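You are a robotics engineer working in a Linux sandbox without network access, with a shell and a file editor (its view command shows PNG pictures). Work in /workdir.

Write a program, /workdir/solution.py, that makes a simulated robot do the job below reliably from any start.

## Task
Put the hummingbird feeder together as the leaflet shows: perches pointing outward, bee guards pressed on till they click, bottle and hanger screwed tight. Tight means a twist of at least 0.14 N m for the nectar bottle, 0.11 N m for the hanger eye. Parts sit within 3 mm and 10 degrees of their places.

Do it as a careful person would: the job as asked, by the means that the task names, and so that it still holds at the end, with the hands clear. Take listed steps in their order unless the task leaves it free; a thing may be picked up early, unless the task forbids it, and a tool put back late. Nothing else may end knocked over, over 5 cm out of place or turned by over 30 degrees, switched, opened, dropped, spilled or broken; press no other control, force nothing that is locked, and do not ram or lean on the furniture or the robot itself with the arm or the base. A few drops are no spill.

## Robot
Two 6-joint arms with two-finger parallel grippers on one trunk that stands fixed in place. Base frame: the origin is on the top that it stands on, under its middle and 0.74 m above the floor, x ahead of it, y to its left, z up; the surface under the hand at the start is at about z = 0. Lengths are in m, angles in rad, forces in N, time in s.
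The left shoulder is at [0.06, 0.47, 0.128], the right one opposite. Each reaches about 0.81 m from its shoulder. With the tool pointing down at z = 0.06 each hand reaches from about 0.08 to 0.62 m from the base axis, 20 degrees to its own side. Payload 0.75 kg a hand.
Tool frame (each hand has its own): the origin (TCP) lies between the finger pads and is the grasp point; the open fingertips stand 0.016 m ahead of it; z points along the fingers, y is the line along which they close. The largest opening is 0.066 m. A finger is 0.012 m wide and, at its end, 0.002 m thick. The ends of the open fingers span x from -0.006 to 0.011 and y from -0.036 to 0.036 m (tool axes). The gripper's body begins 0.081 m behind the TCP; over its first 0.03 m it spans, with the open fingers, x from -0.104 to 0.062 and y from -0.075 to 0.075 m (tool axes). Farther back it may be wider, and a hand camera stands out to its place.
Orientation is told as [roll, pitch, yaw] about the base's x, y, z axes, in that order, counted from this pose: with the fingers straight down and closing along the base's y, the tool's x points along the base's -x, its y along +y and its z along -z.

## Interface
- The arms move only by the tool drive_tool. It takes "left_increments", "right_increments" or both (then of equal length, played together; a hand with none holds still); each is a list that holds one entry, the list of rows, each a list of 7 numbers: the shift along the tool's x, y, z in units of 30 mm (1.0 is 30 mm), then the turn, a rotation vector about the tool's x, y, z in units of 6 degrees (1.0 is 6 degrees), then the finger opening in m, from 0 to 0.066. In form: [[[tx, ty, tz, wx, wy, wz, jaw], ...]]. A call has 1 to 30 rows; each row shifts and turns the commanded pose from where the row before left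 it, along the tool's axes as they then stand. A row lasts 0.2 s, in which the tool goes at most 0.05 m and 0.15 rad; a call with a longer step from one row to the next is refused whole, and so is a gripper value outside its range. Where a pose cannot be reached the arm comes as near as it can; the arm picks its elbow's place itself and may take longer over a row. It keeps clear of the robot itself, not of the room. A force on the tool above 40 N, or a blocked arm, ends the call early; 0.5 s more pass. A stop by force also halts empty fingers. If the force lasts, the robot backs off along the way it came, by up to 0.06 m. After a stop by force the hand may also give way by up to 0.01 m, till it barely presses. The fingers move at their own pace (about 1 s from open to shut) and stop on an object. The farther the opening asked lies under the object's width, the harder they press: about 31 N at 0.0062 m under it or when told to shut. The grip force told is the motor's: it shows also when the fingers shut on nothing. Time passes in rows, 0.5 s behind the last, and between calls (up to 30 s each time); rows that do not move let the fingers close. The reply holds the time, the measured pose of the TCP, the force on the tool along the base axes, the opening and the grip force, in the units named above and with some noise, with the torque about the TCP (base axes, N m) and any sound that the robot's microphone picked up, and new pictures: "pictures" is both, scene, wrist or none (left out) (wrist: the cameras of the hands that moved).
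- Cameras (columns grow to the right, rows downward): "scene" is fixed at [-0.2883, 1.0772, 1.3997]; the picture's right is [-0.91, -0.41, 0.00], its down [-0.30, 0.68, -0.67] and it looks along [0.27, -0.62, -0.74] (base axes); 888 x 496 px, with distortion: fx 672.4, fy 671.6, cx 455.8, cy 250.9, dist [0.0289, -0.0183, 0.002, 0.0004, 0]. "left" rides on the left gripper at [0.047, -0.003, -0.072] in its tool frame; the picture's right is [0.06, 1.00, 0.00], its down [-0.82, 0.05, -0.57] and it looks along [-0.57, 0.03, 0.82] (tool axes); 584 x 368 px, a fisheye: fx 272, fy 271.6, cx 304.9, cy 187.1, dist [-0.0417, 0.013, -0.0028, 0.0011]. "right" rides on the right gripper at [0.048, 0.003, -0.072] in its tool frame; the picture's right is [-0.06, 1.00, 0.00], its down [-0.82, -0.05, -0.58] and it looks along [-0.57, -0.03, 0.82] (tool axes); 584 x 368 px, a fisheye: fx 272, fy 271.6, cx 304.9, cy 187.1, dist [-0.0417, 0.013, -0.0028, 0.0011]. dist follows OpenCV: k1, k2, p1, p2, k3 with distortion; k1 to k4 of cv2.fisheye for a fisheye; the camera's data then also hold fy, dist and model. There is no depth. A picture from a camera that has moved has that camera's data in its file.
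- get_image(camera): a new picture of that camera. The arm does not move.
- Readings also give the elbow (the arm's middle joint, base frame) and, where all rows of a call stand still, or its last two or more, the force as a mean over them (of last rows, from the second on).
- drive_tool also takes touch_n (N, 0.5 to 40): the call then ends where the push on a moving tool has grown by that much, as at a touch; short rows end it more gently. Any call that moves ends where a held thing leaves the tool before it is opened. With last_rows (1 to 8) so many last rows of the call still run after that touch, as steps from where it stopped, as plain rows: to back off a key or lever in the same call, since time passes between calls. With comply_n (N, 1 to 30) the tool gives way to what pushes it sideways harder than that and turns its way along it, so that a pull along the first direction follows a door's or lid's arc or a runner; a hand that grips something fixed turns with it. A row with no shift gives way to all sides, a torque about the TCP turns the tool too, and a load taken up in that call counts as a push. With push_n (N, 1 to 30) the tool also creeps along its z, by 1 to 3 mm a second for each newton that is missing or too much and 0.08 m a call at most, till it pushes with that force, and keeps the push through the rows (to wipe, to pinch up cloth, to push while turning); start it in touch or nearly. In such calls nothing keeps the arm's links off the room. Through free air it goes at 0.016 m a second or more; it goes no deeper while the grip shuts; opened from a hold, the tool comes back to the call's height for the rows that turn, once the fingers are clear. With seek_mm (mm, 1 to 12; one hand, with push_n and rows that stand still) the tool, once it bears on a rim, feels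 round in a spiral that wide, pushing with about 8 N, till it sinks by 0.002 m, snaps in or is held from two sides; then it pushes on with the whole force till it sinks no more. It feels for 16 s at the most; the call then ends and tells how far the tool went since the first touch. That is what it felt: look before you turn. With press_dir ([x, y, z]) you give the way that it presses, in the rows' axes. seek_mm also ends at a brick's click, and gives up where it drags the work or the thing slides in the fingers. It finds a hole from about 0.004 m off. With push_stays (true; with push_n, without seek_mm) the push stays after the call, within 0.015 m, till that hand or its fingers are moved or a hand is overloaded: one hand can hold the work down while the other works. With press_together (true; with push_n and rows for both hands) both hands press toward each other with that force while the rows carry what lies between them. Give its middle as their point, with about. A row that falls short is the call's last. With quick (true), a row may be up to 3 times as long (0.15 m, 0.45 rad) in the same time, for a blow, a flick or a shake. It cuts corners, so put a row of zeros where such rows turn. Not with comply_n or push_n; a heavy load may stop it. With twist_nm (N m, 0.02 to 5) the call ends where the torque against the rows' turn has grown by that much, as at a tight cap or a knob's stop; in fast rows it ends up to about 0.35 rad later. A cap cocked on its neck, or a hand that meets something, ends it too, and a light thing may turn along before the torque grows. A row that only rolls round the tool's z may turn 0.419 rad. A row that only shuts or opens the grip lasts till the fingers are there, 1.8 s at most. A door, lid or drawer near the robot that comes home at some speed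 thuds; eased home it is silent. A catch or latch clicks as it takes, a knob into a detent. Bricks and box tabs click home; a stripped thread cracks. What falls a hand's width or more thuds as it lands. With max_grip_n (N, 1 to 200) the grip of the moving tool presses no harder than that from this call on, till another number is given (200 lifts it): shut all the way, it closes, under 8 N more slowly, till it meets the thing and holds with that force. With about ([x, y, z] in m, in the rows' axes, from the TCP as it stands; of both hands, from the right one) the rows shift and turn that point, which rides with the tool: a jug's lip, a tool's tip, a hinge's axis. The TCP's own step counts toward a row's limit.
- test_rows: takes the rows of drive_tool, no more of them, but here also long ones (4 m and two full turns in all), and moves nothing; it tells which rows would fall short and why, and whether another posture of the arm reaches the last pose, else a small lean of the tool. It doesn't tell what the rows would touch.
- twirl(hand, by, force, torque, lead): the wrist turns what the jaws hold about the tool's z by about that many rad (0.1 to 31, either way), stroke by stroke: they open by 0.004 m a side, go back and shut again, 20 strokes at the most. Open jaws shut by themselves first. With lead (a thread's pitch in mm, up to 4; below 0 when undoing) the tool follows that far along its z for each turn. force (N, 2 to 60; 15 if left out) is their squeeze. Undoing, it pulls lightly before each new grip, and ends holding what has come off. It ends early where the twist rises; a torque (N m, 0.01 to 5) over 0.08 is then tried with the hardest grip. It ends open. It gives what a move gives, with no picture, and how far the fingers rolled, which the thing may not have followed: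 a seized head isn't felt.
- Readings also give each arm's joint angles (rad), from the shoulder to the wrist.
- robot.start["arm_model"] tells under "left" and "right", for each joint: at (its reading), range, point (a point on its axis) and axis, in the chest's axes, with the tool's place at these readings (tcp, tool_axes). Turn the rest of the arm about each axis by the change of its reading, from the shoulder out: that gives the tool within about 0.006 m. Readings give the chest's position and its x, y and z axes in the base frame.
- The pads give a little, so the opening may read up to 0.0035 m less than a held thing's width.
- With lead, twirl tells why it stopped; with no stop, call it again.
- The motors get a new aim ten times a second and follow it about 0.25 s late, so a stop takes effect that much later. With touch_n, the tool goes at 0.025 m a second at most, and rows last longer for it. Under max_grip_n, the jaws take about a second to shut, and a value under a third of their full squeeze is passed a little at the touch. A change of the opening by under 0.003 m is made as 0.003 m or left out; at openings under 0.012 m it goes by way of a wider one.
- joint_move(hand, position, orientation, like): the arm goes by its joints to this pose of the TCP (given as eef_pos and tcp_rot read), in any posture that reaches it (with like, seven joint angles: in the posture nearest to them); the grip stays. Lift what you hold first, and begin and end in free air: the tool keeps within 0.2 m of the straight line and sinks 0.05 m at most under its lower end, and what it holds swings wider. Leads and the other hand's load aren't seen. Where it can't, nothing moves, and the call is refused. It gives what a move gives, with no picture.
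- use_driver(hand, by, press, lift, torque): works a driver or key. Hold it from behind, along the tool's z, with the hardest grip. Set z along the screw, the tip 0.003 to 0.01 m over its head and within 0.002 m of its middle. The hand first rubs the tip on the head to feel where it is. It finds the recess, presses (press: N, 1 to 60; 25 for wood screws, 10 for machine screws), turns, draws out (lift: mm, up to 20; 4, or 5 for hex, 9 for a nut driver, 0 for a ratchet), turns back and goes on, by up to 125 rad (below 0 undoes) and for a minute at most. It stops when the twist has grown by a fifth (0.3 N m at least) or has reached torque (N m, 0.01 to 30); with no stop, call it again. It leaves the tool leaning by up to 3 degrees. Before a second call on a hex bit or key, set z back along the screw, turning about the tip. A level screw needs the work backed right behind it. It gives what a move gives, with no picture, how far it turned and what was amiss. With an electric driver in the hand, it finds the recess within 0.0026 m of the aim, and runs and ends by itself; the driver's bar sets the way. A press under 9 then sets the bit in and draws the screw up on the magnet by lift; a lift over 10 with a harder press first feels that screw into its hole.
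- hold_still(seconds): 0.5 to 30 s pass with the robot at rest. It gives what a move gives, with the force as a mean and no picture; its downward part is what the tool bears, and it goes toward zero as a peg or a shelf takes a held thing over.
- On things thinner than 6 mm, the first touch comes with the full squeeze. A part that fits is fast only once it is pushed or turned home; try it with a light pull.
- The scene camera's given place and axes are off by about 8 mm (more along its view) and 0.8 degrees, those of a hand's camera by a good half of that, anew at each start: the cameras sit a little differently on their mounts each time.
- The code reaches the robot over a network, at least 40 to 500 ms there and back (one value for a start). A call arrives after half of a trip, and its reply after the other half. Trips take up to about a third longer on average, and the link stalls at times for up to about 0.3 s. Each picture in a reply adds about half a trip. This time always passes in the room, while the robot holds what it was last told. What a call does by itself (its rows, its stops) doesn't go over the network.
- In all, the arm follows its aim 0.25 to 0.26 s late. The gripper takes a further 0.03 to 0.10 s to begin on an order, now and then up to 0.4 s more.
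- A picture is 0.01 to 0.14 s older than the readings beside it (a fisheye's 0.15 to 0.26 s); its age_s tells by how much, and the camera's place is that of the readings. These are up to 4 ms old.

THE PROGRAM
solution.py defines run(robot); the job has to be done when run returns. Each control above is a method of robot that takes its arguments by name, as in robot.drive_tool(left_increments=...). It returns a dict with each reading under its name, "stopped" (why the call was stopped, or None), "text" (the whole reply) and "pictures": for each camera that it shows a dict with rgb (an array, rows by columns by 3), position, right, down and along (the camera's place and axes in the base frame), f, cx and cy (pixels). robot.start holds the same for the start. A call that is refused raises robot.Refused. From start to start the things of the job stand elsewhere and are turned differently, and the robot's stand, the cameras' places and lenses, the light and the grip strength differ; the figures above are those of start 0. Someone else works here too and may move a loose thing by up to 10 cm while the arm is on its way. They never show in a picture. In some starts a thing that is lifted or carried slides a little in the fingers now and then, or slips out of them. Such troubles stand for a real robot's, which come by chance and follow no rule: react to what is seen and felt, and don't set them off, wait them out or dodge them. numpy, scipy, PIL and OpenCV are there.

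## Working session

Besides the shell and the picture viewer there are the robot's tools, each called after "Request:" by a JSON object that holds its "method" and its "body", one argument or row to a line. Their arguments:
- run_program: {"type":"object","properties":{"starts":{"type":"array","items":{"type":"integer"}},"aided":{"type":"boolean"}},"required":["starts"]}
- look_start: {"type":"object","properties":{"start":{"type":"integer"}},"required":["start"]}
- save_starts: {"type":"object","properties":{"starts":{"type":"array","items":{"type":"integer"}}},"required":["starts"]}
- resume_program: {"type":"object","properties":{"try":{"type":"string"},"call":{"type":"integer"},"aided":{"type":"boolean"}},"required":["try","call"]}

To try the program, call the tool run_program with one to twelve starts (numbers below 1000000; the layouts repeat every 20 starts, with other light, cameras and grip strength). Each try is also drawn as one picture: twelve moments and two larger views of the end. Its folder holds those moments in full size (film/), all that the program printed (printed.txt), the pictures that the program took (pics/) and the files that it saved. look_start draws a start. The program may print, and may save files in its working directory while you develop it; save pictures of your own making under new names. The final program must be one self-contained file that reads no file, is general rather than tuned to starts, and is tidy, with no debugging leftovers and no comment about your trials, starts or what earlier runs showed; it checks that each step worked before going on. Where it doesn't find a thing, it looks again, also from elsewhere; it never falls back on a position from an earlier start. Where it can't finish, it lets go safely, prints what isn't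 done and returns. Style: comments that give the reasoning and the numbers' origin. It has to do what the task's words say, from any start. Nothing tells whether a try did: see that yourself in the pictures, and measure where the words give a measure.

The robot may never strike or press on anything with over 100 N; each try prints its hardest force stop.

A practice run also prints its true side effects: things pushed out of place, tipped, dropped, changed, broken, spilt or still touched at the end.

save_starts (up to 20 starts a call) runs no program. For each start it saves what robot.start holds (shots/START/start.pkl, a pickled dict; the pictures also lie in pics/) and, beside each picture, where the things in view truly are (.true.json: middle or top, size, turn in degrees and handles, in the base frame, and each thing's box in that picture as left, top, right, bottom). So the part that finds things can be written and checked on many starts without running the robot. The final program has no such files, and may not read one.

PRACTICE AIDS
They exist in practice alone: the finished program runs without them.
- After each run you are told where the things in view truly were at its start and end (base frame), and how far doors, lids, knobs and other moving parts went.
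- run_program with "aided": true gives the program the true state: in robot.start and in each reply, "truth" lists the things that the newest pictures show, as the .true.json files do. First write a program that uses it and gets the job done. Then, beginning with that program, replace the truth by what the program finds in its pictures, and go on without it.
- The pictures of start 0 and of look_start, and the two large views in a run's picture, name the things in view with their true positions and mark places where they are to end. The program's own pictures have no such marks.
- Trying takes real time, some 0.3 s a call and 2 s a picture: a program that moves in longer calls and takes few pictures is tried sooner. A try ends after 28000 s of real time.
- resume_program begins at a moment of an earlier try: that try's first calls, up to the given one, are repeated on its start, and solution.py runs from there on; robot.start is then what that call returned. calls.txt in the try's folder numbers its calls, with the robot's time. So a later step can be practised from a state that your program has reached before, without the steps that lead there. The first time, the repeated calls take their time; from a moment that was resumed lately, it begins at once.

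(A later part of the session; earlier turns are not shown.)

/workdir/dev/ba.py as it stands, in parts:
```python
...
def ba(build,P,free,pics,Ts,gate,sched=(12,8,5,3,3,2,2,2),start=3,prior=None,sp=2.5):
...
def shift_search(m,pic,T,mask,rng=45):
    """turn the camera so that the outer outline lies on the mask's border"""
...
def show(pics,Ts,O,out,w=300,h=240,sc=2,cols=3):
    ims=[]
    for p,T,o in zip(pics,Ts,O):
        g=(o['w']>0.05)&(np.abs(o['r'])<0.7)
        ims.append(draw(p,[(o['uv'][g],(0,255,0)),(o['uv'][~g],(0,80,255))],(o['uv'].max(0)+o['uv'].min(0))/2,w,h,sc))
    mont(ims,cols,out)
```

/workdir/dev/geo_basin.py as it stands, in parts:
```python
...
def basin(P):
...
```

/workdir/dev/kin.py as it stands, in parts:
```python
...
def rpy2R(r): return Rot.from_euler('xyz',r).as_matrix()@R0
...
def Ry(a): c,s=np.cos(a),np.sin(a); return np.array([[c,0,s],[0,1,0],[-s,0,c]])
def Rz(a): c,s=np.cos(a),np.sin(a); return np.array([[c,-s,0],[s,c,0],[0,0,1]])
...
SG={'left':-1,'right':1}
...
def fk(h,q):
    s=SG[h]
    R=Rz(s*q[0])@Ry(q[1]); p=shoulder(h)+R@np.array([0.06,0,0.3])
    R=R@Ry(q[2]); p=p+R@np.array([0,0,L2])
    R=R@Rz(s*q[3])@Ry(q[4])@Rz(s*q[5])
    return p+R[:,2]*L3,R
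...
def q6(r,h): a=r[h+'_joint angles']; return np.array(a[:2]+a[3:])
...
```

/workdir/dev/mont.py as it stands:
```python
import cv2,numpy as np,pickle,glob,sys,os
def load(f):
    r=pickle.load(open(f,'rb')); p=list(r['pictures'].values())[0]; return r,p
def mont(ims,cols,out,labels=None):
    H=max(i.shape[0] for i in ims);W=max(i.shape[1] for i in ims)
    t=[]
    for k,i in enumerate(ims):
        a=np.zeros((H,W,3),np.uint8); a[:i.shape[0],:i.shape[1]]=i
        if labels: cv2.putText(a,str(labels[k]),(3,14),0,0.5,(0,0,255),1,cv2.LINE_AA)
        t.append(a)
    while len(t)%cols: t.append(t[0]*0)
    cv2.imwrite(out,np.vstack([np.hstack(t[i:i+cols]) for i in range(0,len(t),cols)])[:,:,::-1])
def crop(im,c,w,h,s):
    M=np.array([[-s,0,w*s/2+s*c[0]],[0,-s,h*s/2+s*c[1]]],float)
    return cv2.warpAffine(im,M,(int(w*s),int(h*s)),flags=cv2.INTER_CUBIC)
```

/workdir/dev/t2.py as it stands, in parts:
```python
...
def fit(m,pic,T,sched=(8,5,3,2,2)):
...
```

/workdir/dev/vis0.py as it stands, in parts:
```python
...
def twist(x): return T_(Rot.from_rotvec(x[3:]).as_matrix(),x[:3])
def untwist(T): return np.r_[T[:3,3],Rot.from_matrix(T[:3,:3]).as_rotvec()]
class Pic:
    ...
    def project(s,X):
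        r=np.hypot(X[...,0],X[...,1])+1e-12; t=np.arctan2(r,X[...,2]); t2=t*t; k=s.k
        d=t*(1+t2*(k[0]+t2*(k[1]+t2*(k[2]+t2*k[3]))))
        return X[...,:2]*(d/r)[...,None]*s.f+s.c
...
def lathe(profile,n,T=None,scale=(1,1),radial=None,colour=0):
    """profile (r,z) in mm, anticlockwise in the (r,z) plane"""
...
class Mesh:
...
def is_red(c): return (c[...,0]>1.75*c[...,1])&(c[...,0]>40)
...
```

Request:
{"method": "run_program", "body": {
  "starts": [11,14,2,37],
  "aided": true
}}

```text
start 11: the program ran to its end; ended at 407 s after 161 calls; force stops 0; side effects: none; picture: runs/006_start11/film.png
truly, at the start (base frame, m): feeder basin middle [0.292, -0.037, 0.023], turned -4.0 degrees; feeder flower middle [0.362, 0.31, 0.005], turned 179.0 degrees; feeder perch middle [0.317, 0.117, 0.007], turned -129.0 degrees; feeder flower middle [0.581, 0.291, 0.005], turned -163.0 degrees; feeder perch middle [0.268, 0.192, 0.007], turned 134.0 degrees; feeder flower middle [0.454, 0.025, 0.005], turned 140.0 degrees; feeder perch middle [0.551, 0.214, 0.007], turned 170.0 degrees; feeder flower middle [0.437, 0.18, 0.005], turned 162.0 degrees; feeder perch middle [0.288, 0.38, 0.007], turned 104.0 degrees; ant moat middle [0.174, -0.22, 0.012], turned -168.0 degrees; bee guard middle [0.453, -0.19, 0.008], turned 70.0 degrees; bee guard middle [0.542, -0.345, 0.008], turned 13.0 degrees; bee guard middle [0.466, -0.108, 0.008], turned 80.0 degrees; bee guard middle [0.385, -0.204, 0.008], turned 63.0 degrees; nectar bottle middle [0.226, -0.359, 0.028], turned -36.0 degrees; hanger eye middle [0.525, 0.055, 0.007], turned 108.0 degrees
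truly, at the end (base frame, m): feeder basin middle [0.292, -0.037, 0.023], turned -4.0 degrees; feeder flower middle [0.362, 0.31, 0.005], turned 179.0 degrees; feeder perch middle [0.317, 0.117, 0.007], turned -129.0 degrees; feeder flower middle [0.581, 0.291, 0.005], turned -163.0 degrees; feeder perch middle [0.268, 0.192, 0.007], turned 134.0 degrees; feeder flower middle [0.454, 0.025, 0.005], turned 140.0 degrees; feeder perch middle [0.551, 0.214, 0.007], turned 170.0 degrees; feeder flower middle [0.437, 0.18, 0.005], turned 162.0 degrees; feeder perch middle [0.288, 0.38, 0.007], turned 104.0 degrees; ant moat middle [0.174, -0.22, 0.012], turned -168.0 degrees; bee guard middle [0.453, -0.19, 0.008], turned 70.0 degrees; bee guard middle [0.542, -0.345, 0.008], turned 13.0 degrees; bee guard middle [0.466, -0.108, 0.008], turned 80.0 degrees; bee guard middle [0.385, -0.204, 0.008], turned 63.0 degrees; nectar bottle middle [0.226, -0.359, 0.028], turned -36.0 degrees; hanger eye middle [0.525, 0.055, 0.007], turned 108.0 degrees

start 14: the program ran to its end; ended at 378 s after 162 calls; force stops 0; side effects: none; picture: runs/006_start14/film.png
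truly, at the start (base frame, m): feeder basin middle [0.205, -0.068, 0.023], turned -166.0 degrees; feeder flower middle [0.281, 0.192, 0.005], turned -49.0 degrees; feeder perch middle [0.346, 0.299, 0.007], turned -144.0 degrees; feeder flower middle [0.358, 0.19, 0.005], turned -36.0 degrees; feeder perch middle [0.427, 0.281, 0.007], turned 21.0 degrees; feeder flower middle [0.246, 0.332, 0.005], turned 137.0 degrees; feeder perch middle [0.466, 0.012, 0.007], turned 45.0 degrees; feeder flower middle [0.124, 0.078, 0.005], turned 121.0 degrees; feeder perch middle [0.529, 0.299, 0.007], turned 56.0 degrees; ant moat middle [0.408, 0.092, 0.012], turned -105.0 degrees; bee guard middle [0.42, -0.226, 0.008], turned -84.0 degrees; bee guard middle [0.462, -0.124, 0.008], turned -70.0 degrees; bee guard middle [0.334, -0.243, 0.008], turned -111.0 degrees; bee guard middle [0.35, -0.031, 0.008], turned 94.0 degrees; nectar bottle middle [0.143, -0.254, 0.028], turned -78.0 degrees; hanger eye middle [0.492, -0.237, 0.007], turned -161.0 degrees
truly, at the end (base frame, m): feeder basin middle [0.205, -0.068, 0.023], turned -166.0 degrees; feeder flower middle [0.281, 0.192, 0.005], turned -49.0 degrees; feeder perch middle [0.346, 0.299, 0.007], turned -144.0 degrees; feeder flower middle [0.358, 0.19, 0.005], turned -36.0 degrees; feeder perch middle [0.427, 0.281, 0.007], turned 21.0 degrees; feeder flower middle [0.246, 0.332, 0.005], turned 137.0 degrees; feeder perch middle [0.466, 0.012, 0.007], turned 45.0 degrees; feeder flower middle [0.124, 0.078, 0.005], turned 121.0 degrees; ant moat middle [0.408, 0.092, 0.012], turned -105.0 degrees; bee guard middle [0.42, -0.226, 0.008], turned -84.0 degrees; bee guard middle [0.462, -0.124, 0.008], turned -70.0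 degrees; bee guard middle [0.334, -0.243, 0.008], turned -111.0 degrees; bee guard middle [0.35, -0.031, 0.008], turned 94.0 degrees; nectar bottle middle [0.143, -0.254, 0.028], turned -78.0 degrees; hanger eye middle [0.492, -0.237, 0.007], turned -161.0 degrees; bottle drying block middle [0.33, -0.335, 0.011], turned -90.0 degrees

start 2: the program ran to its end; ended at 382 s after 156 calls; force stops 0; side effects: none; picture: runs/006_start2/film.png
truly, at the start (base frame, m): feeder basin middle [0.265, 0.068, 0.023], turned 12.0 degrees; feeder flower middle [0.106, 0.322, 0.005], turned 57.0 degrees; feeder perch middle [0.392, 0.272, 0.007], turned -68.0 degrees; feeder flower middle [0.418, 0.041, 0.005], turned 166.0 degrees; feeder perch middle [0.556, 0.002, 0.007], turned 35.0 degrees; feeder flower middle [0.243, 0.289, 0.005], turned -28.0 degrees; feeder perch middle [0.417, 0.119, 0.007], turned 137.0 degrees; feeder flower middle [0.326, 0.355, 0.005], turned -63.0 degrees; feeder perch middle [0.398, 0.372, 0.007], turned -143.0 degrees; ant moat middle [0.474, -0.404, 0.012], turned 18.0 degrees; bee guard middle [0.423, -0.178, 0.008], turned 165.0 degrees; bee guard middle [0.227, -0.231, 0.008], turned -166.0 degrees; bee guard middle [0.231, -0.073, 0.008], turned -78.0 degrees; bee guard middle [0.124, -0.242, 0.008], turned -167.0 degrees; nectar bottle middle [0.539, -0.24, 0.028], turned -15.0 degrees; hanger eye middle [0.442, -0.031, 0.007], turned -54.0 degrees
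truly, at the end (base frame, m): feeder basin middle [0.265, 0.068, 0.023], turned 12.0 degrees; feeder flower middle [0.106, 0.322, 0.005], turned 57.0 degrees; feeder perch middle [0.392, 0.272, 0.007], turned -68.0 degrees; feeder flower middle [0.418, 0.041, 0.005], turned 166.0 degrees; feeder perch middle [0.556, 0.002, 0.007], turned 35.0 degrees; feeder flower middle [0.243, 0.289, 0.005], turned -28.0 degrees; feeder perch middle [0.417, 0.119, 0.007], turned 137.0 degrees; feeder flower middle [0.326, 0.355, 0.005], turned -63.0 degrees; feeder perch middle [0.398, 0.372, 0.007], turned -143.0 degrees; ant moat middle [0.474, -0.404, 0.012], turned 18.0 degrees; bee guard middle [0.423, -0.178, 0.008], turned 165.0 degrees; bee guard middle [0.227, -0.231, 0.008], turned -166.0 degrees; bee guard middle [0.231, -0.073, 0.008], turned -78.0 degrees; bee guard middle [0.124, -0.242, 0.008], turned -167.0 degrees; nectar bottle middle [0.539, -0.24, 0.028], turned -15.0 degrees; hanger eye middle [0.442, -0.031, 0.007], turned -54.0 degrees

start 37: the program ran to its end; ended at 365 s after 156 calls; force stops 0; side effects: none; picture: runs/006_start37/film.png
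truly, at the start (base frame, m): feeder basin middle [0.33, 0.033, 0.023], turned -98.0 degrees; feeder flower middle [0.539, 0.131, 0.005], turned -121.0 degrees; feeder perch middle [0.103, 0.239, 0.007], turned -167.0 degrees; feeder flower middle [0.311, 0.281, 0.005], turned -76.0 degrees; feeder perch middle [0.216, 0.267, 0.007], turned 164.0 degrees; feeder flower middle [0.543, 0.247, 0.005], turned -36.0 degrees; feeder perch middle [0.212, 0.188, 0.007], turned -83.0 degrees; feeder flower middle [0.337, 0.21, 0.005], turned 104.0 degrees; feeder perch middle [0.431, -0.143, 0.007], turned -3.0 degrees; ant moat middle [0.159, -0.343, 0.012], turned 52.0 degrees; bee guard middle [0.506, -0.114, 0.008], turned 47.0 degrees; bee guard middle [0.374, -0.27, 0.008], turned -57.0 degrees; bee guard middle [0.521, -0.396, 0.008], turned 72.0 degrees; bee guard middle [0.236, -0.378, 0.008], turned 15.0 degrees; nectar bottle middle [0.175, -0.225, 0.028], turned 79.0 degrees; hanger eye middle [0.41, -0.344, 0.007], turned -85.0 degrees
truly, at the end (base frame, m): feeder basin middle [0.33, 0.033, 0.023], turned -98.0 degrees; feeder flower middle [0.539, 0.131, 0.005], turned -121.0 degrees; feeder perch middle [0.103, 0.239, 0.007], turned -167.0 degrees; feeder flower middle [0.311, 0.281, 0.005], turned -76.0 degrees; feeder perch middle [0.216, 0.267, 0.007], turned 164.0 degrees; feeder flower middle [0.543, 0.247, 0.005], turned -36.0 degrees; feeder perch middle [0.212, 0.188, 0.007], turned -83.0 degrees; feeder flower middle [0.337, 0.21, 0.005], turned 104.0 degrees; feeder perch middle [0.431, -0.143, 0.007], turned -3.0 degrees; ant moat middle [0.159, -0.343, 0.012], turned 52.0 degrees; bee guard middle [0.506, -0.114, 0.008], turned 47.0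 degrees; bee guard middle [0.374, -0.27, 0.008], turned -57.0 degrees; bee guard middle [0.521, -0.396, 0.008], turned 72.0 degrees; bee guard middle [0.236, -0.378, 0.008], turned 15.0 degrees; nectar bottle middle [0.175, -0.225, 0.028], turned 79.0 degrees; hanger eye middle [0.41, -0.344, 0.007], turned -85.0 degrees
STOP None ["left hand out of reach, approached as far as the arm can: row 20 (row 20: the arm can't take that pose from this posture; short by 0.004 m and 0.017 rad)"]
```

```bash
cd /workdir; ls runs; for d in runs/00[6-9]*; do stat -c '%y' $d/solution.py $d/log.pkl; done
```

```text
002_start0
003_start0
004_start7
005_start11
006_start11
006_start14
006_start2
006_start37
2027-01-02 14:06:37.570596782 +0000
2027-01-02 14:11:43.929094981 +0000
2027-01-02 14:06:37.385959887 +0000
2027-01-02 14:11:28.292037401 +0000
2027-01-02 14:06:38.168979724 +0000
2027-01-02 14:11:31.872037572 +0000
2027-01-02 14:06:37.856855168 +0000
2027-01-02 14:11:25.320037259 +0000
```

```bash
cd /workdir; cat > dev/t3.py <<'EOF'
src=open('/workdir/dev/t2.py').read().split('if 1:')[0]; exec(src)
m=basin(P); out=[]
for f in sorted(glob.glob('/workdir/runs/006_*/snap*')):
    r,p=load(f); pic=Pic(p); h=f.split('_')[-1][:-4]
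    b=[t for t in r['truth'] if t['name']=='feeder basin']
    if not b or 'box' not in b[0]: continue
    b=b[0]; B=T_(Rz(np.radians(b['yaw'])),b['centre'][:2]+[0])
    try:
        T0=shift_search(m,pic,inv(pic.T)@B,is_red(pic.im),50); best=None
        for a in (-0.06,0,0.06):
            T,o=fit(m,pic,T0@T_(Rz(a)),(10,8,5,5,3,3,2)); s=(np.abs(o['r'])<0.7).mean()
            if best is None or s>best[0]: best=(s,T)
        out.append((f,h,best[0],best[1],B))
    except Exception as e: print(f,e)
pickle.dump(out,open('/workdir/pics/b6.pkl','wb'))
print(np.sort([o[2] for o in out]).round(2))
EOF
time python3 dev/t3.py
```

```text
[]
real	0m0.916s
user	0m0.661s
sys	0m0.203s
```

```bash
cd /workdir; ls runs/006_start11 | head -8; python3 -c "
import pickle
r=pickle.load(open('runs/006_start11/snap_003_left.pkl','rb')); print(r['truth'])"
```

```text
calls.txt
film
film.png
jaw_left_0.0.pkl
jaw_left_0.015.pkl
jaw_left_0.03.pkl
jaw_left_0.045.pkl
jaw_left_0.066.pkl
[{'name': 'feeder basin', 'centre': [0.292, -0.037, 0.023], 'size': [0.176, 0.176, 0.046], 'yaw': -4.0, 'tilt': 0, 'foot_top_z': [0.0, 0.046]}, {'name': 'feeder flower', 'centre': [0.362, 0.31, 0.005], 'size': [0.033, 0.033, 0.01], 'yaw': 179.0, 'tilt': 0, 'foot_top_z': [0.0, 0.01]}, {'name': 'feeder perch', 'centre': [0.317, 0.117, 0.007], 'size': [0.04, 0.042, 0.013], 'yaw': -129.0, 'tilt': 0, 'foot_top_z': [0.0, 0.013]}, {'name': 'feeder flower', 'centre': [0.581, 0.291, 0.005], 'size': [0.033, 0.033, 0.01], 'yaw': -163.0, 'tilt': 0, 'foot_top_z': [0.0, 0.01]}, {'name': 'feeder perch', 'centre': [0.268, 0.192, 0.007], 'size': [0.04, 0.042, 0.013], 'yaw': 134.0, 'tilt': 0, 'foot_top_z': [0.0, 0.013]}, {'name': 'feeder flower', 'centre': [0.454, 0.025, 0.005], 'size': [0.033, 0.033, 0.01], 'yaw': 140.0, 'tilt':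 0, 'foot_top_z': [0.0, 0.01]}, {'name': 'feeder perch', 'centre': [0.551, 0.214, 0.007], 'size': [0.04, 0.042, 0.013], 'yaw': 170.0, 'tilt': 0, 'foot_top_z': [0.0, 0.013]}, {'name': 'feeder flower', 'centre': [0.437, 0.18, 0.005], 'size': [0.033, 0.033, 0.01], 'yaw': 162.0, 'tilt': 0, 'foot_top_z': [0.0, 0.01]}, {'name': 'feeder perch', 'centre': [0.288, 0.38, 0.007], 'size': [0.04, 0.042, 0.013], 'yaw': 104.0, 'tilt': 0, 'foot_top_z': [0.0, 0.013]}, {'name': 'ant moat', 'centre': [0.174, -0.22, 0.012], 'size': [0.055, 0.055, 0.024], 'yaw': -168.0, 'tilt': 0, 'foot_top_z': [0.0, 0.024]}, {'name': 'bee guard', 'centre': [0.453, -0.19, 0.008], 'size': [0.016, 0.016, 0.015], 'yaw': 70.0, 'tilt': 0, 'foot_top_z': [0.0, 0.015]}, {'name': 'bee guard', 'centre': [0.542, -0.345, 0.008], 'size': [0.016, 0.016, 0.015], 'yaw': 13.0, 'tilt': 0, 'foot_top_z': [0.0, 0.015]}, {'name': 'bee guard', 'centre': [0.466, -0.108, 0.008], 'size': [0.016, 0.016, 0.015], 'yaw': 80.0, 'tilt': 0, 'foot_top_z': [0.0, 0.015]}, {'name': 'bee guard', 'centre': [0.385, -0.204, 0.008], 'size': [0.016, 0.016, 0.015], 'yaw': 63.0, 'tilt': 0, 'foot_top_z': [0.0, 0.015]}, {'name': 'nectar bottle', 'centre': [0.226, -0.359, 0.028], 'size': [0.058, 0.058, 0.164], 'yaw': -36.0, 'tilt': 88, 'foot_top_z': [-0.011, 0.067]}, {'name': 'hanger eye', 'centre': [0.525, 0.055, 0.007], 'size': [0.033, 0.021, 0.043], 'yaw': 108.0, 'tilt': 100, 'foot_top_z': [-0.007, 0.021]}]
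```

```bash
cd /workdir; sed -i "s/if not b or 'box' not in b\[0\]: continue/if not b: continue/; s/^    try:/    u=pic.project(app(inv(pic.T),np.array(b['centre'])))\n    if not(60<u[0]<520 and 30<u[1]<340): continue\n    try:/" dev/t3.py; time python3 dev/t3.py
```

```text
[0.68 0.68 0.7  0.71 0.71 0.71 0.72 0.72 0.73 0.73 0.73 0.74 0.74 0.74 0.74 0.74 0.74 0.75 0.75 0.75 0.75 0.75 0.76 0.76 0.76 0.76 0.76 0.76 0.76 0.76 0.76 0.76 0.77 0.77 0.77 0.77 0.77 0.77 0.77
 0.77 0.77 0.77 0.77 0.77 0.78 0.78 0.78 0.78 0.78 0.78 0.78 0.78 0.78 0.78 0.78 0.78 0.78 0.78 0.78 0.79 0.79 0.79 0.79 0.79 0.79 0.79 0.79 0.79 0.79 0.79 0.79 0.79 0.79 0.79 0.79 0.79 0.79 0.79
 0.79 0.79 0.8  0.8  0.8  0.8  0.8  0.8  0.8  0.8  0.8  0.8  0.8  0.8  0.8  0.8  0.8  0.8  0.8  0.8  0.8  0.8  0.8  0.8  0.81 0.81 0.81 0.81 0.81 0.81 0.81 0.81 0.81 0.81 0.81 0.81 0.81 0.81 0.81
 0.81 0.81 0.81 0.81 0.81 0.81 0.81 0.81 0.81 0.81 0.81 0.81 0.81 0.82 0.82 0.82 0.82 0.82 0.82 0.82 0.82 0.82 0.82 0.82 0.82 0.82 0.82 0.82 0.82 0.82 0.82 0.82 0.82 0.82 0.82 0.82 0.82 0.82 0.83
 0.83 0.83 0.83 0.83 0.83 0.83 0.83 0.83 0.83 0.83 0.83 0.83 0.83 0.83 0.83 0.83 0.83 0.83 0.83 0.83 0.84 0.84 0.84 0.84 0.84 0.84 0.84 0.84 0.84 0.84 0.84 0.84 0.84 0.84 0.85 0.85 0.85 0.85 0.85
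 0.85 0.85 0.85 0.85 0.85 0.85 0.86 0.86 0.86 0.86 0.86 0.87 0.87 0.87 0.87 0.88 0.88 0.89 0.89 0.91 0.95 0.97]
real	1m36.816s
user	1m35.655s
sys	0m0.962s
```

```bash
cd /workdir; cat > dev/t4.py <<'EOF'
src=open('/workdir/dev/t2.py').read().split('if 1:')[0]; exec(src)
P=dict(r0=53,r1=57,r2=61,r3=64,r4=66,r5=67,r6=66.5,r7=65.3,r8=63.8,zt=28,cr=19.5,ci=16.5,cz=46,cb=25,pr=46,po=4.5,pt=3,pi=2,pz=40,pc=38,gr=79.3,gw=3,gt=2.3,gz=16,gc=15,tw=7.8,tz=4,tl=88)
def basin(P):
    g=type('o',(),P)
    S=[lathe([(0,0),(g.r0,0),(g.r1,3),(g.r2,7),(g.r3,11),(g.r4,15),(g.r5,19),(g.r6,22.5),(g.r7,25.5),(g.r8,g.zt),(g.cr,g.zt),(g.cr,g.cz),(g.ci,g.cz),(g.ci,g.cb),(0,g.cb)],64)]
    for k in range(4):
        A=T_(Rz(k*np.pi/2))
        S.append(lathe([(g.po+1,g.zt+0.01),(g.po,g.zt+0.01),(g.po,g.pc),(g.pt,g.pz),(g.pi,g.pz),(g.pi,g.zt),(0,g.zt)],16,A@T_(p=[g.pr*1e-3,0,0])))
        S.append(lathe([(g.gw+1,g.tz+0.01),(g.gw,g.tz+0.01),(g.gw,g.gc),(g.gt,g.gz),(0,g.gz)],4,A@T_(p=[g.gr*1e-3,0,0])))
        S.append(lathe([(0,0),(1,0),(1,g.tz),(0,g.tz)],4,A@T_(p=[(g.tl+40)/2*1e-3,0,0]),scale=((g.tl-40)/2,g.tw)))
    return Mesh(S)
out=pickle.load(open('/workdir/pics/b6.pkl','rb'))
out.sort(key=lambda o:np.linalg.norm(o[3][:3,3])); out=out[:100:2]
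pics=[Pic(load(o[0])[1]) for o in out]; Ts=[o[3] for o in out]
import io,contextlib
with contextlib.redirect_stdout(io.StringIO()):
    P,Ts,O=ba(basin,P,[k for k in P if k not in('tl','cz')],pics,Ts,gate,(3,3,2,2,1.5,1.5),1)
print({k:round(float(v),2) for k,v in P.items()})
for df in (0.99,1,1.01):
    for p in pics: p.f=np.array([272,271.6])*df
    with contextlib.redirect_stdout(io.StringIO()):
        P2,T2,O2=ba(basin,P,[k for k in P if k not in('tl','cz')],pics[::2],Ts[::2],gate,(2,2,1.5),1)
    print(df,np.mean([np.mean(np.minimum(np.abs(o['r'])+(o['w']==0),0.7)) for o in O2]))
for p in pics: p.f=np.array([272,271.6])
pickle.dump(P,open('/workdir/pics/Pbasin.pkl','wb'))
show(pics[:12:3],Ts[:12:3],O[:12:3],'/workdir/pics/a.png',300,200,3,2)
EOF
time python3 dev/t4.py
```

```text
{'r0': 53.0, 'r1': 57.0, 'r2': 60.05, 'r3': 62.55, 'r4': 66.05, 'r5': 66.67, 'r6': 66.69, 'r7': 65.29, 'r8': 64.0, 'zt': 27.96, 'cr': 19.53, 'ci': 16.62, 'cz': 46.0, 'cb': 24.66, 'pr': 46.15, 'po': 4.57, 'pt': 2.43, 'pi': 1.83, 'pz': 40.05, 'pc': 39.57, 'gr': 79.16, 'gw': 2.91, 'gt': 1.87, 'gz': 17.27, 'gc': 15.1, 'tw': 7.81, 'tz': 4.5, 'tl': 88.0}
0.99 0.3718399642698732
1 0.3709018687467023
1.01 0.3746674540049927
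real	0m26.161s
user	0m41.757s
sys	0m0.504s
```

View /workdir/pics/a.png

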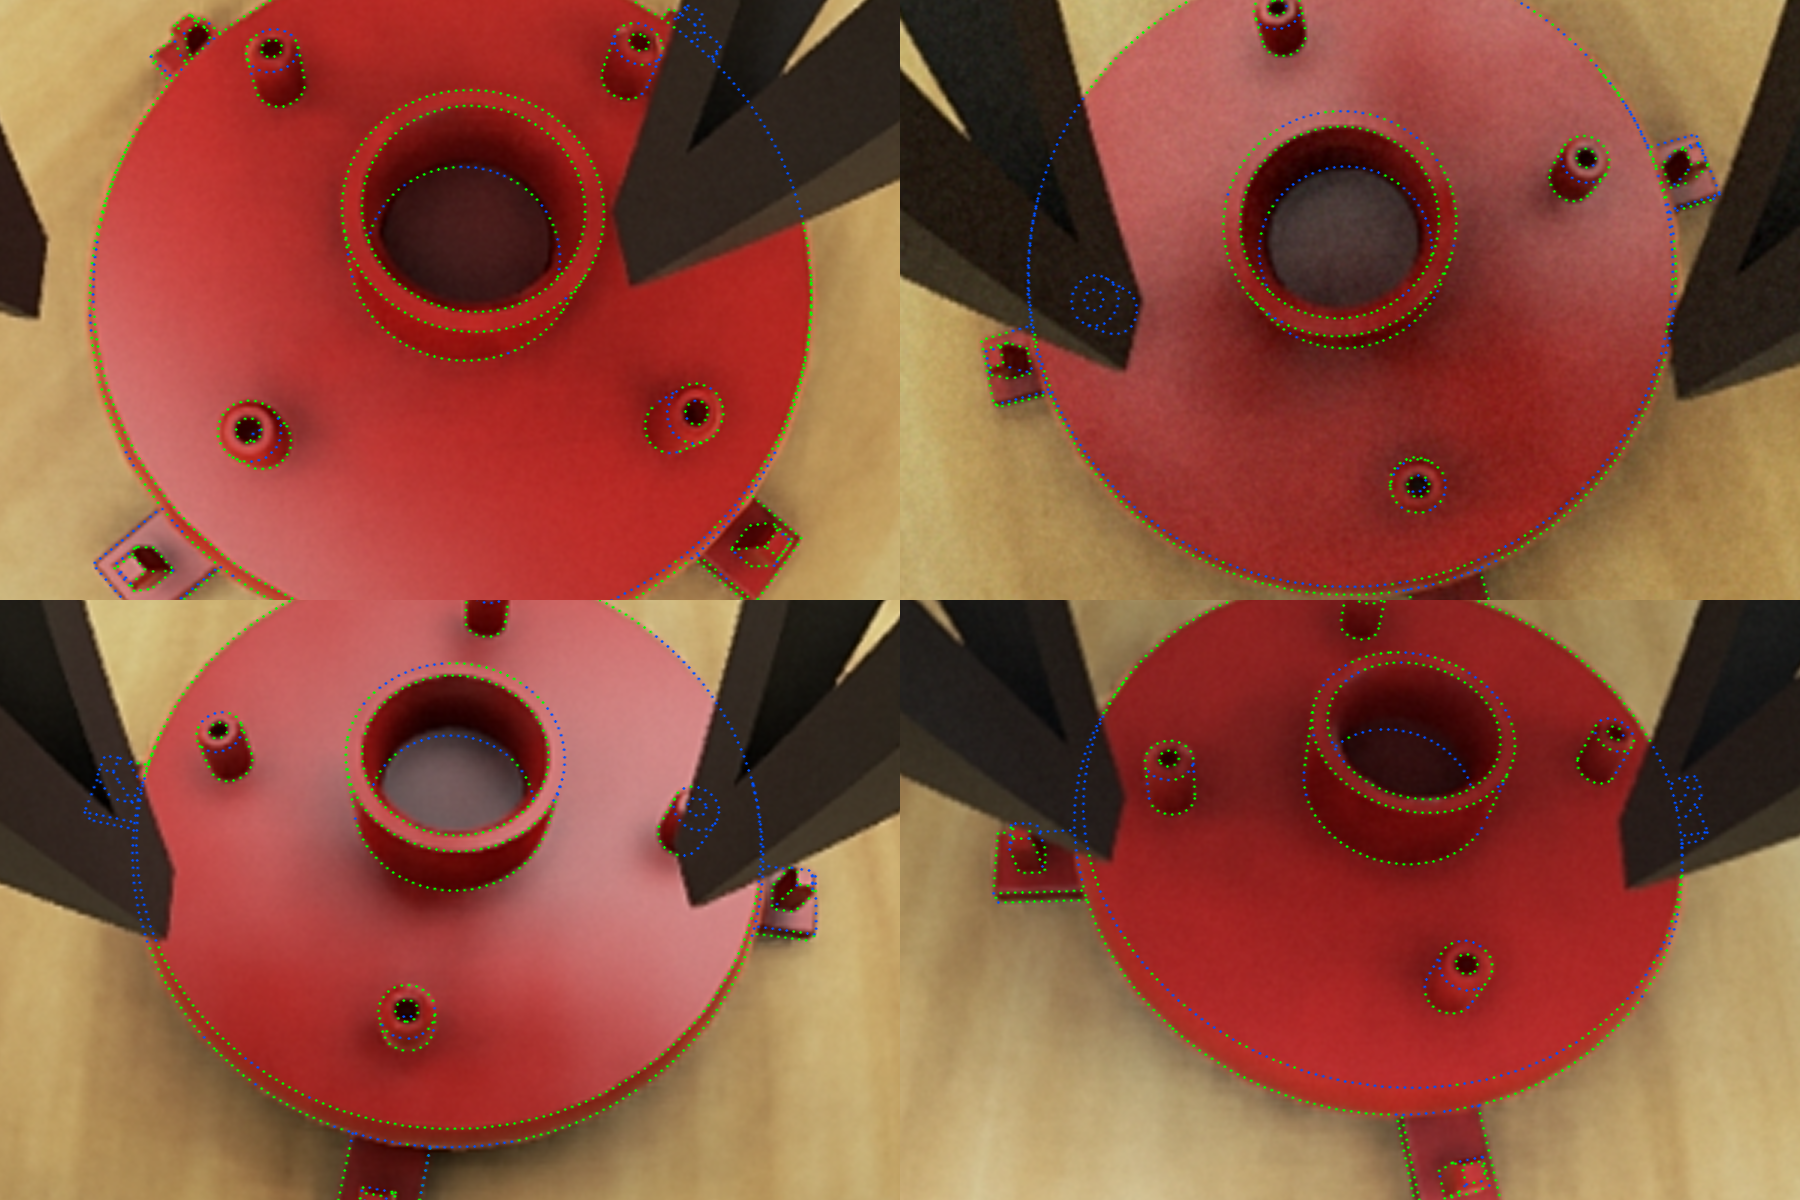

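```bash
cd /workdir; cat > dev/t5.py <<'EOF'
exec(open('/workdir/dev/t4.py').read().split('out=pickle')[0])
P=dict(r0=53,r1=57,r2=60,r3=63,r4=65.7,r5=66.6,r6=66.4,r7=65.2,r8=63.9,zt=28,cr=19.45,ci=16.55,cz=46,cb=24.7,pr=46,po=4.55,pt=3,pi=1.85,pz=40,pc=38.8,gr=79,gw=2.9,gt=1.9,gz=17.2,gc=15.1,tw=7.8,tz=4.5,tl=87.8)
def is_red(c): return (c[...,0]>1.3*c[...,1])&(c[...,0]-c[...,1]>3*(c[...,1]-c[...,2])+10)
m=basin(P); D=[]
for f,h,s,T,B in pickle.load(open('/workdir/pics/b6.pkl','rb')):
    r,p=load(f); pic=Pic(p); T,o=fit(m,pic,T,(3,2,1.5))
    X=o['X']; ff=lambda T:((pic.project(app(T,X))-o['uv'])*o['n']).sum(1); d=ff(T)
    J=np.stack([(ff(T@twist(e*1e-5))-d)/1e-5 for e in np.eye(6)],1); H=J.T@(J*o['w'][:,None])
    D.append(dict(f=f,run=f.split('/')[-2],h=h,T=T,B=B,H=H,q=q6(r,h),Tt=T_(rpy2R(r[h+'_tcp_rot']),r[h+'_eef_pos']),C=pic.T,F=r[h+'_wrist_force']))
pickle.dump(D,open('/workdir/pics/D6.pkl','wb'))
EOF
python3 dev/t5.py; cat > dev/t6.py <<'EOF'
for f in('kin','mont','vis0'): exec(open(f'/workdir/dev/{f}.py').read())
np.set_printoptions(precision=1,suppress=True,linewidth=200)
from scipy.optimize import least_squares
D=pickle.load(open('/workdir/pics/D6.pkl','rb'))
def grav(h,q):
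    # torque of point masses at elbow, wrist and hand
    def U(q):
        p,R=fk(h,q); w=p-R[:,2]*L3; e=(Ry(q[1])@np.array([0.06,0,0.3]))[2]
        return 9.81*(1.0*e+0.6*w[2]+0.8*(w+R[:,2]*0.08-R[:,0]*0.01)[2])
    return np.array([(U(q+e*1e-5)-U(q))/1e-5 for e in np.eye(6)])
for d in D: d['g']=grav(d['h'],d['q'])
def models(name):
    if name=='off': return 6,lambda x,d:x[:6]
    if name=='grav': return 10,lambda x,d:x[:6]+np.r_[0,x[6:10],0]*d['g']
    if name=='gs': return 12,lambda x,d:x[:6]+np.r_[0,x[6:10],0]*d['g']+np.r_[0,0,0,x[10:12],0]*np.tanh(d['g']/0.05)
    if name=='sin': return 18,lambda x,d:x[:6]+x[6:12]*np.sin(d['q'])+x[12:18]*np.cos(d['q'])
    if name=='lin': return 16,lambda x,d:x[:6]+np.r_[0,x[6:10],0]*d['g']+x[10:16]*d['q']
if __name__=='__main__':
  for run in sorted({d['run'] for d in D}):
    for h in SG:
        S=[d for d in D if d['run']==run and d['h']==h]; X=T_(); X=inv(S[0]['Tt'])@S[0]['C']
        for name in ('off','grav','gs','sin','lin'):
            n,fn=models(name)
            def E(x,d): return untwist(inv(d['T'])@inv(T_(*fk(h,d['q']+fn(x[9:],d))[::-1])@twist(x[:6])@X)@d['B']@twist([x[6],x[7],0,0,0,x[8]]))
            def res(x): return np.concatenate([np.linalg.cholesky(np.linalg.inv(np.linalg.inv(d['H'])*4+np.diag([4e-4]*3+[2e-3]*3)**2)).T@E(x,d) for d in S]+[x[:6]/np.r_[[.004]*3,[.008]*3],x[6:9]/[4e-4,4e-4,5e-3],x[9:]/0.1])
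            s=least_squares(res,np.zeros(9+n),loss='soft_l1'); e=np.array([E(s.x,d) for d in S])
            print(run,h,name,int(s.cost),np.median(np.abs(e),0)*1000, *((s.x[:6]*1000,s.x[9:]*1000) if name in('grav','gs') else ()))
EOF
python3 dev/t6.py
```

```text
006_start11 left off 67 [0.3 0.3 0.5 1.6 2.2 1.1]
006_start11 left grav 65 [0.2 0.4 0.3 2.3 1.3 1.2] [-1.2  3.4  0.9  0.9 -0.3  0.3] [-17.6   9.   -9.7 -10.9  56.3 -64.8   0.2  -1.3   7.9   2.6]
006_start11 left gs 64 [0.3 0.3 0.4 2.4 1.3 1.2] [-1.2  3.4  0.8  1.  -0.3  0.3] [-17.6   9.4 -10.4 -11.   56.  -64.8   0.2  -1.5   6.1   3.7   0.5  -0. ]
006_start11 left sin 60 [0.2 0.4 0.5 2.4 1.3 1.5]
006_start11 left lin 61 [0.2 0.4 0.4 2.5 1.5 2.1]
006_start11 right off 68 [0.3 0.3 0.3 1.6 1.6 1.5]
006_start11 right grav 64 [0.2 0.2 0.2 1.5 1.5 1.2] [-7.1  1.6  5.6  0.5 -7.2 -0.3] [ 22.2   2.  -23.4 -51.6  -1.7 -65.6  -0.2  -4.7  -6.7  -0.1]
006_start11 right gs 64 [0.3 0.2 0.3 1.4 1.6 1.2] [-7.1  1.6  5.5  0.4 -7.2 -0.3] [ 22.2   2.4 -23.6 -51.6  -1.7 -65.6  -0.2  -4.7  -8.1  -2.6   0.3   0.3]
006_start11 right sin 62 [0.3 0.3 0.3 1.5 1.9 1.4]
006_start11 right lin 61 [0.3 0.2 0.2 1.2 1.5 1.1]
006_start14 left off 32 [0.2 0.4 0.6 2.5 4.5 1.3]
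006_start14 left grav 30 [0.2 0.4 0.6 2.6 3.6 1.6] [ 4.  -0.7 -1.6 -1.1 -3.2  0.1] [-17.1  -8.5  -0.   36.8   5.3 -22.   -0.1  -2.6   4.1   2.8]
006_start14 left gs 30 [0.3 0.4 0.6 2.6 3.3 1.7] [ 4.  -0.7 -1.7 -1.1 -3.2  0.1] [-17.   -7.3   0.3  36.8   5.  -21.8  -0.   -2.5   0.5   3.6   1.    0. ]
006_start14 left sin 30 [0.2 0.4 0.7 2.4 3.5 1.6]
006_start14 left lin 28 [0.3 0.4 0.6 2.4 3.5 1.9]
006_start14 right off 77 [0.4 0.3 0.4 2.9 5.5 1.7]
006_start14 right grav 76 [0.4 0.3 0.4 2.9 5.3 1.7] [ 2.2 -0.4 -1.8 -0.9 -3.8 -0.1] [  2.5  -7.4 -16.4  33.5 -15.  -12.7  -0.1  -3.5  -3.1   6.4]
006_start14 right gs 75 [0.5 0.3 0.4 3.1 5.5 1.7] [ 2.1 -0.4 -1.7 -1.1 -3.9 -0.1] [  2.1  -8.9 -15.4  33.6 -14.9 -12.6  -0.2  -3.5  -0.4   7.9  -0.9  -0.3]
006_start14 right sin 72 [0.5 0.5 0.5 3.3 5.7 2. ]
006_start14 right lin 71 [0.5 0.4 0.5 3.6 4.9 2.3]
006_start2 left off 73 [0.3 0.3 0.4 2.5 5.5 1.2]
006_start2 left grav 69 [0.3 0.2 0.3 2.7 4.8 1.4] [ 0.9  2.2 -4.3 -0.3  1.   0.1] [ -8.5   1.5  -5.2 -27.5  48.  -12.7   0.7  -0.2  -4.6  -2.7]
006_start2 left gs 69 [0.3 0.3 0.3 2.7 5.  1.4] [ 0.9  2.2 -4.3 -0.3  1.   0.1] [ -8.6   0.8  -5.  -27.5  48.1 -12.8   0.6  -0.2  -3.6  -4.1  -0.4   0.2]
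006_start2 left sin 63 [0.2 0.3 0.3 3.  5.4 1.6]
006_start2 left lin 64 [0.3 0.2 0.4 3.2 4.8 1.8]
006_start2 right off 91 [0.4 0.3 0.4 2.2 1.6 1.4]
006_start2 right grav 85 [0.2 0.2 0.4 1.2 2.3 1.5] [  0.1  -0.6  -0.3   8.3 -11.9  -0.4] [ 36.2  -8.1  -9.  -60.1 -53.6 -73.5  -0.7  -3.6  -9.5  -4.5]
006_start2 right gs 85 [0.3 0.2 0.3 1.3 2.2 1.4] [  0.2  -0.6  -0.4   8.3 -12.   -0.4] [ 36.2  -8.   -8.7 -60.  -53.7 -73.5  -0.7  -3.5 -14.8  -3.1   0.8  -0.5]
006_start2 right sin 82 [0.3 0.2 0.3 1.8 1.8 1. ]
006_start2 right lin 82 [0.3 0.2 0.3 1.6 2.2 1.3]
006_start37 left off 37 [0.5 0.3 0.4 2.1 1.7 1.7]
006_start37 left grav 33 [0.6 0.2 0.3 2.2 2.  1.6] [ 2.6  0.1 -1.4 -9.1 -7.8  0.2] [ 30.   -1.5  -1.1 -62.1 -17.6 -36.6  -0.4  -0.3   0.1   4.9]
006_start37 left gs 33 [0.5 0.2 0.3 2.3 2.2 1.7] [ 2.5  0.1 -1.3 -9.  -7.7  0.2] [ 30.2  -2.1   0.5 -62.2 -17.4 -36.3  -0.5   0.1   4.2   4.5  -0.9  -0. ]
006_start37 left sin 30 [0.4 0.1 0.3 2.2 2.  1.6]
006_start37 left lin 31 [0.4 0.2 0.3 2.2 2.1 1.9]
006_start37 right off 90 [0.5 0.4 0.3 4.2 2.3 1.9]
006_start37 right grav 88 [0.5 0.3 0.4 3.8 1.6 1.6] [  2.6   3.5  -2.6  -4.2 -11.1  -0.1] [ 16.2  -7.5   4.3 -32.2 -17.8 -24.2   0.2  -0.3  -4.8  -2.3]
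006_start37 right gs 88 [0.6 0.3 0.4 3.8 1.7 1.7] [  2.6   3.5  -2.7  -4.2 -11.1  -0.1] [ 16.2  -6.8   5.6 -32.2 -17.9 -24.    0.2  -0.   -8.4  -0.9   1.   -0.2]
006_start37 right sin 85 [0.3 0.4 0.3 4.3 2.2 1.7]
006_start37 right lin 82 [0.4 0.4 0.3 4.  2.  1.6]
```

```bash
cd /workdir
python3 -c "
exec(open('dev/mont.py').read())
ims=[]
for j in ('0.066','0.03'):
    im=load(f'runs/006_start14/jaw_left_{j}.pkl')[1]['rgb']; im=(255*(im/255.)**0.55).astype(np.uint8)
    im=cv2.resize(im,None,fx=1.5,fy=1.5,interpolation=cv2.INTER_CUBIC)
    for x in range(0,584,50): cv2.putText(im,str(x),(int(x*1.5),10),0,0.35,(0,0,255)); im[::4,int(x*1.5)]=(0,0,255)
    for y in range(0,368,50): cv2.putText(im,str(y),(0,int(y*1.5)),0,0.35,(0,0,255)); im[int(y*1.5),::4]=(0,0,255)
    ims.append(im)
mont(ims,2,'pics/a.png')
"
python3 -c "
import json,glob
for i in range(20):
    for f in glob.glob(f'/workdir/shots/{i}/pics/*.true.json'):
        for t in json.load(open(f))['things']:
            if 'leaf' in t['name'] or 'block' in t['name']: print(i,t)
" | cut -c1-200 | head -20; python3 -c "
import pickle,glob
for f in sorted(glob.glob('/workdir/runs/00[2-6]*/log.pkl')):
    S={}
    for l in pickle.load(open(f,'rb')):
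        r=l[2] if isinstance(l[2],dict) and 'text' in l[2] else l[3]
        for t in r.get('truth',[]):
            if 'leaf' in t['name'] or 'block' in t['name']: S[t['name']]=t
    print(f[14:],[(t['centre'],t['size'],t['yaw'],t['tilt']) for t in S.values()])
"
```

```text
002_start0/log.pkl []
003_start0/log.pkl [([0.33, -0.435, 0.011], [0.072, 0.072, 0.021], -90.0, 0), ([0.705, -0.059, 0.133], [0.42, 0.193, 0.265], -89.0, 0)]
004_start7/log.pkl []
005_start11/log.pkl []
006_start11/log.pkl []
006_start14/log.pkl []
006_start2/log.pkl []
006_start37/log.pkl []
```

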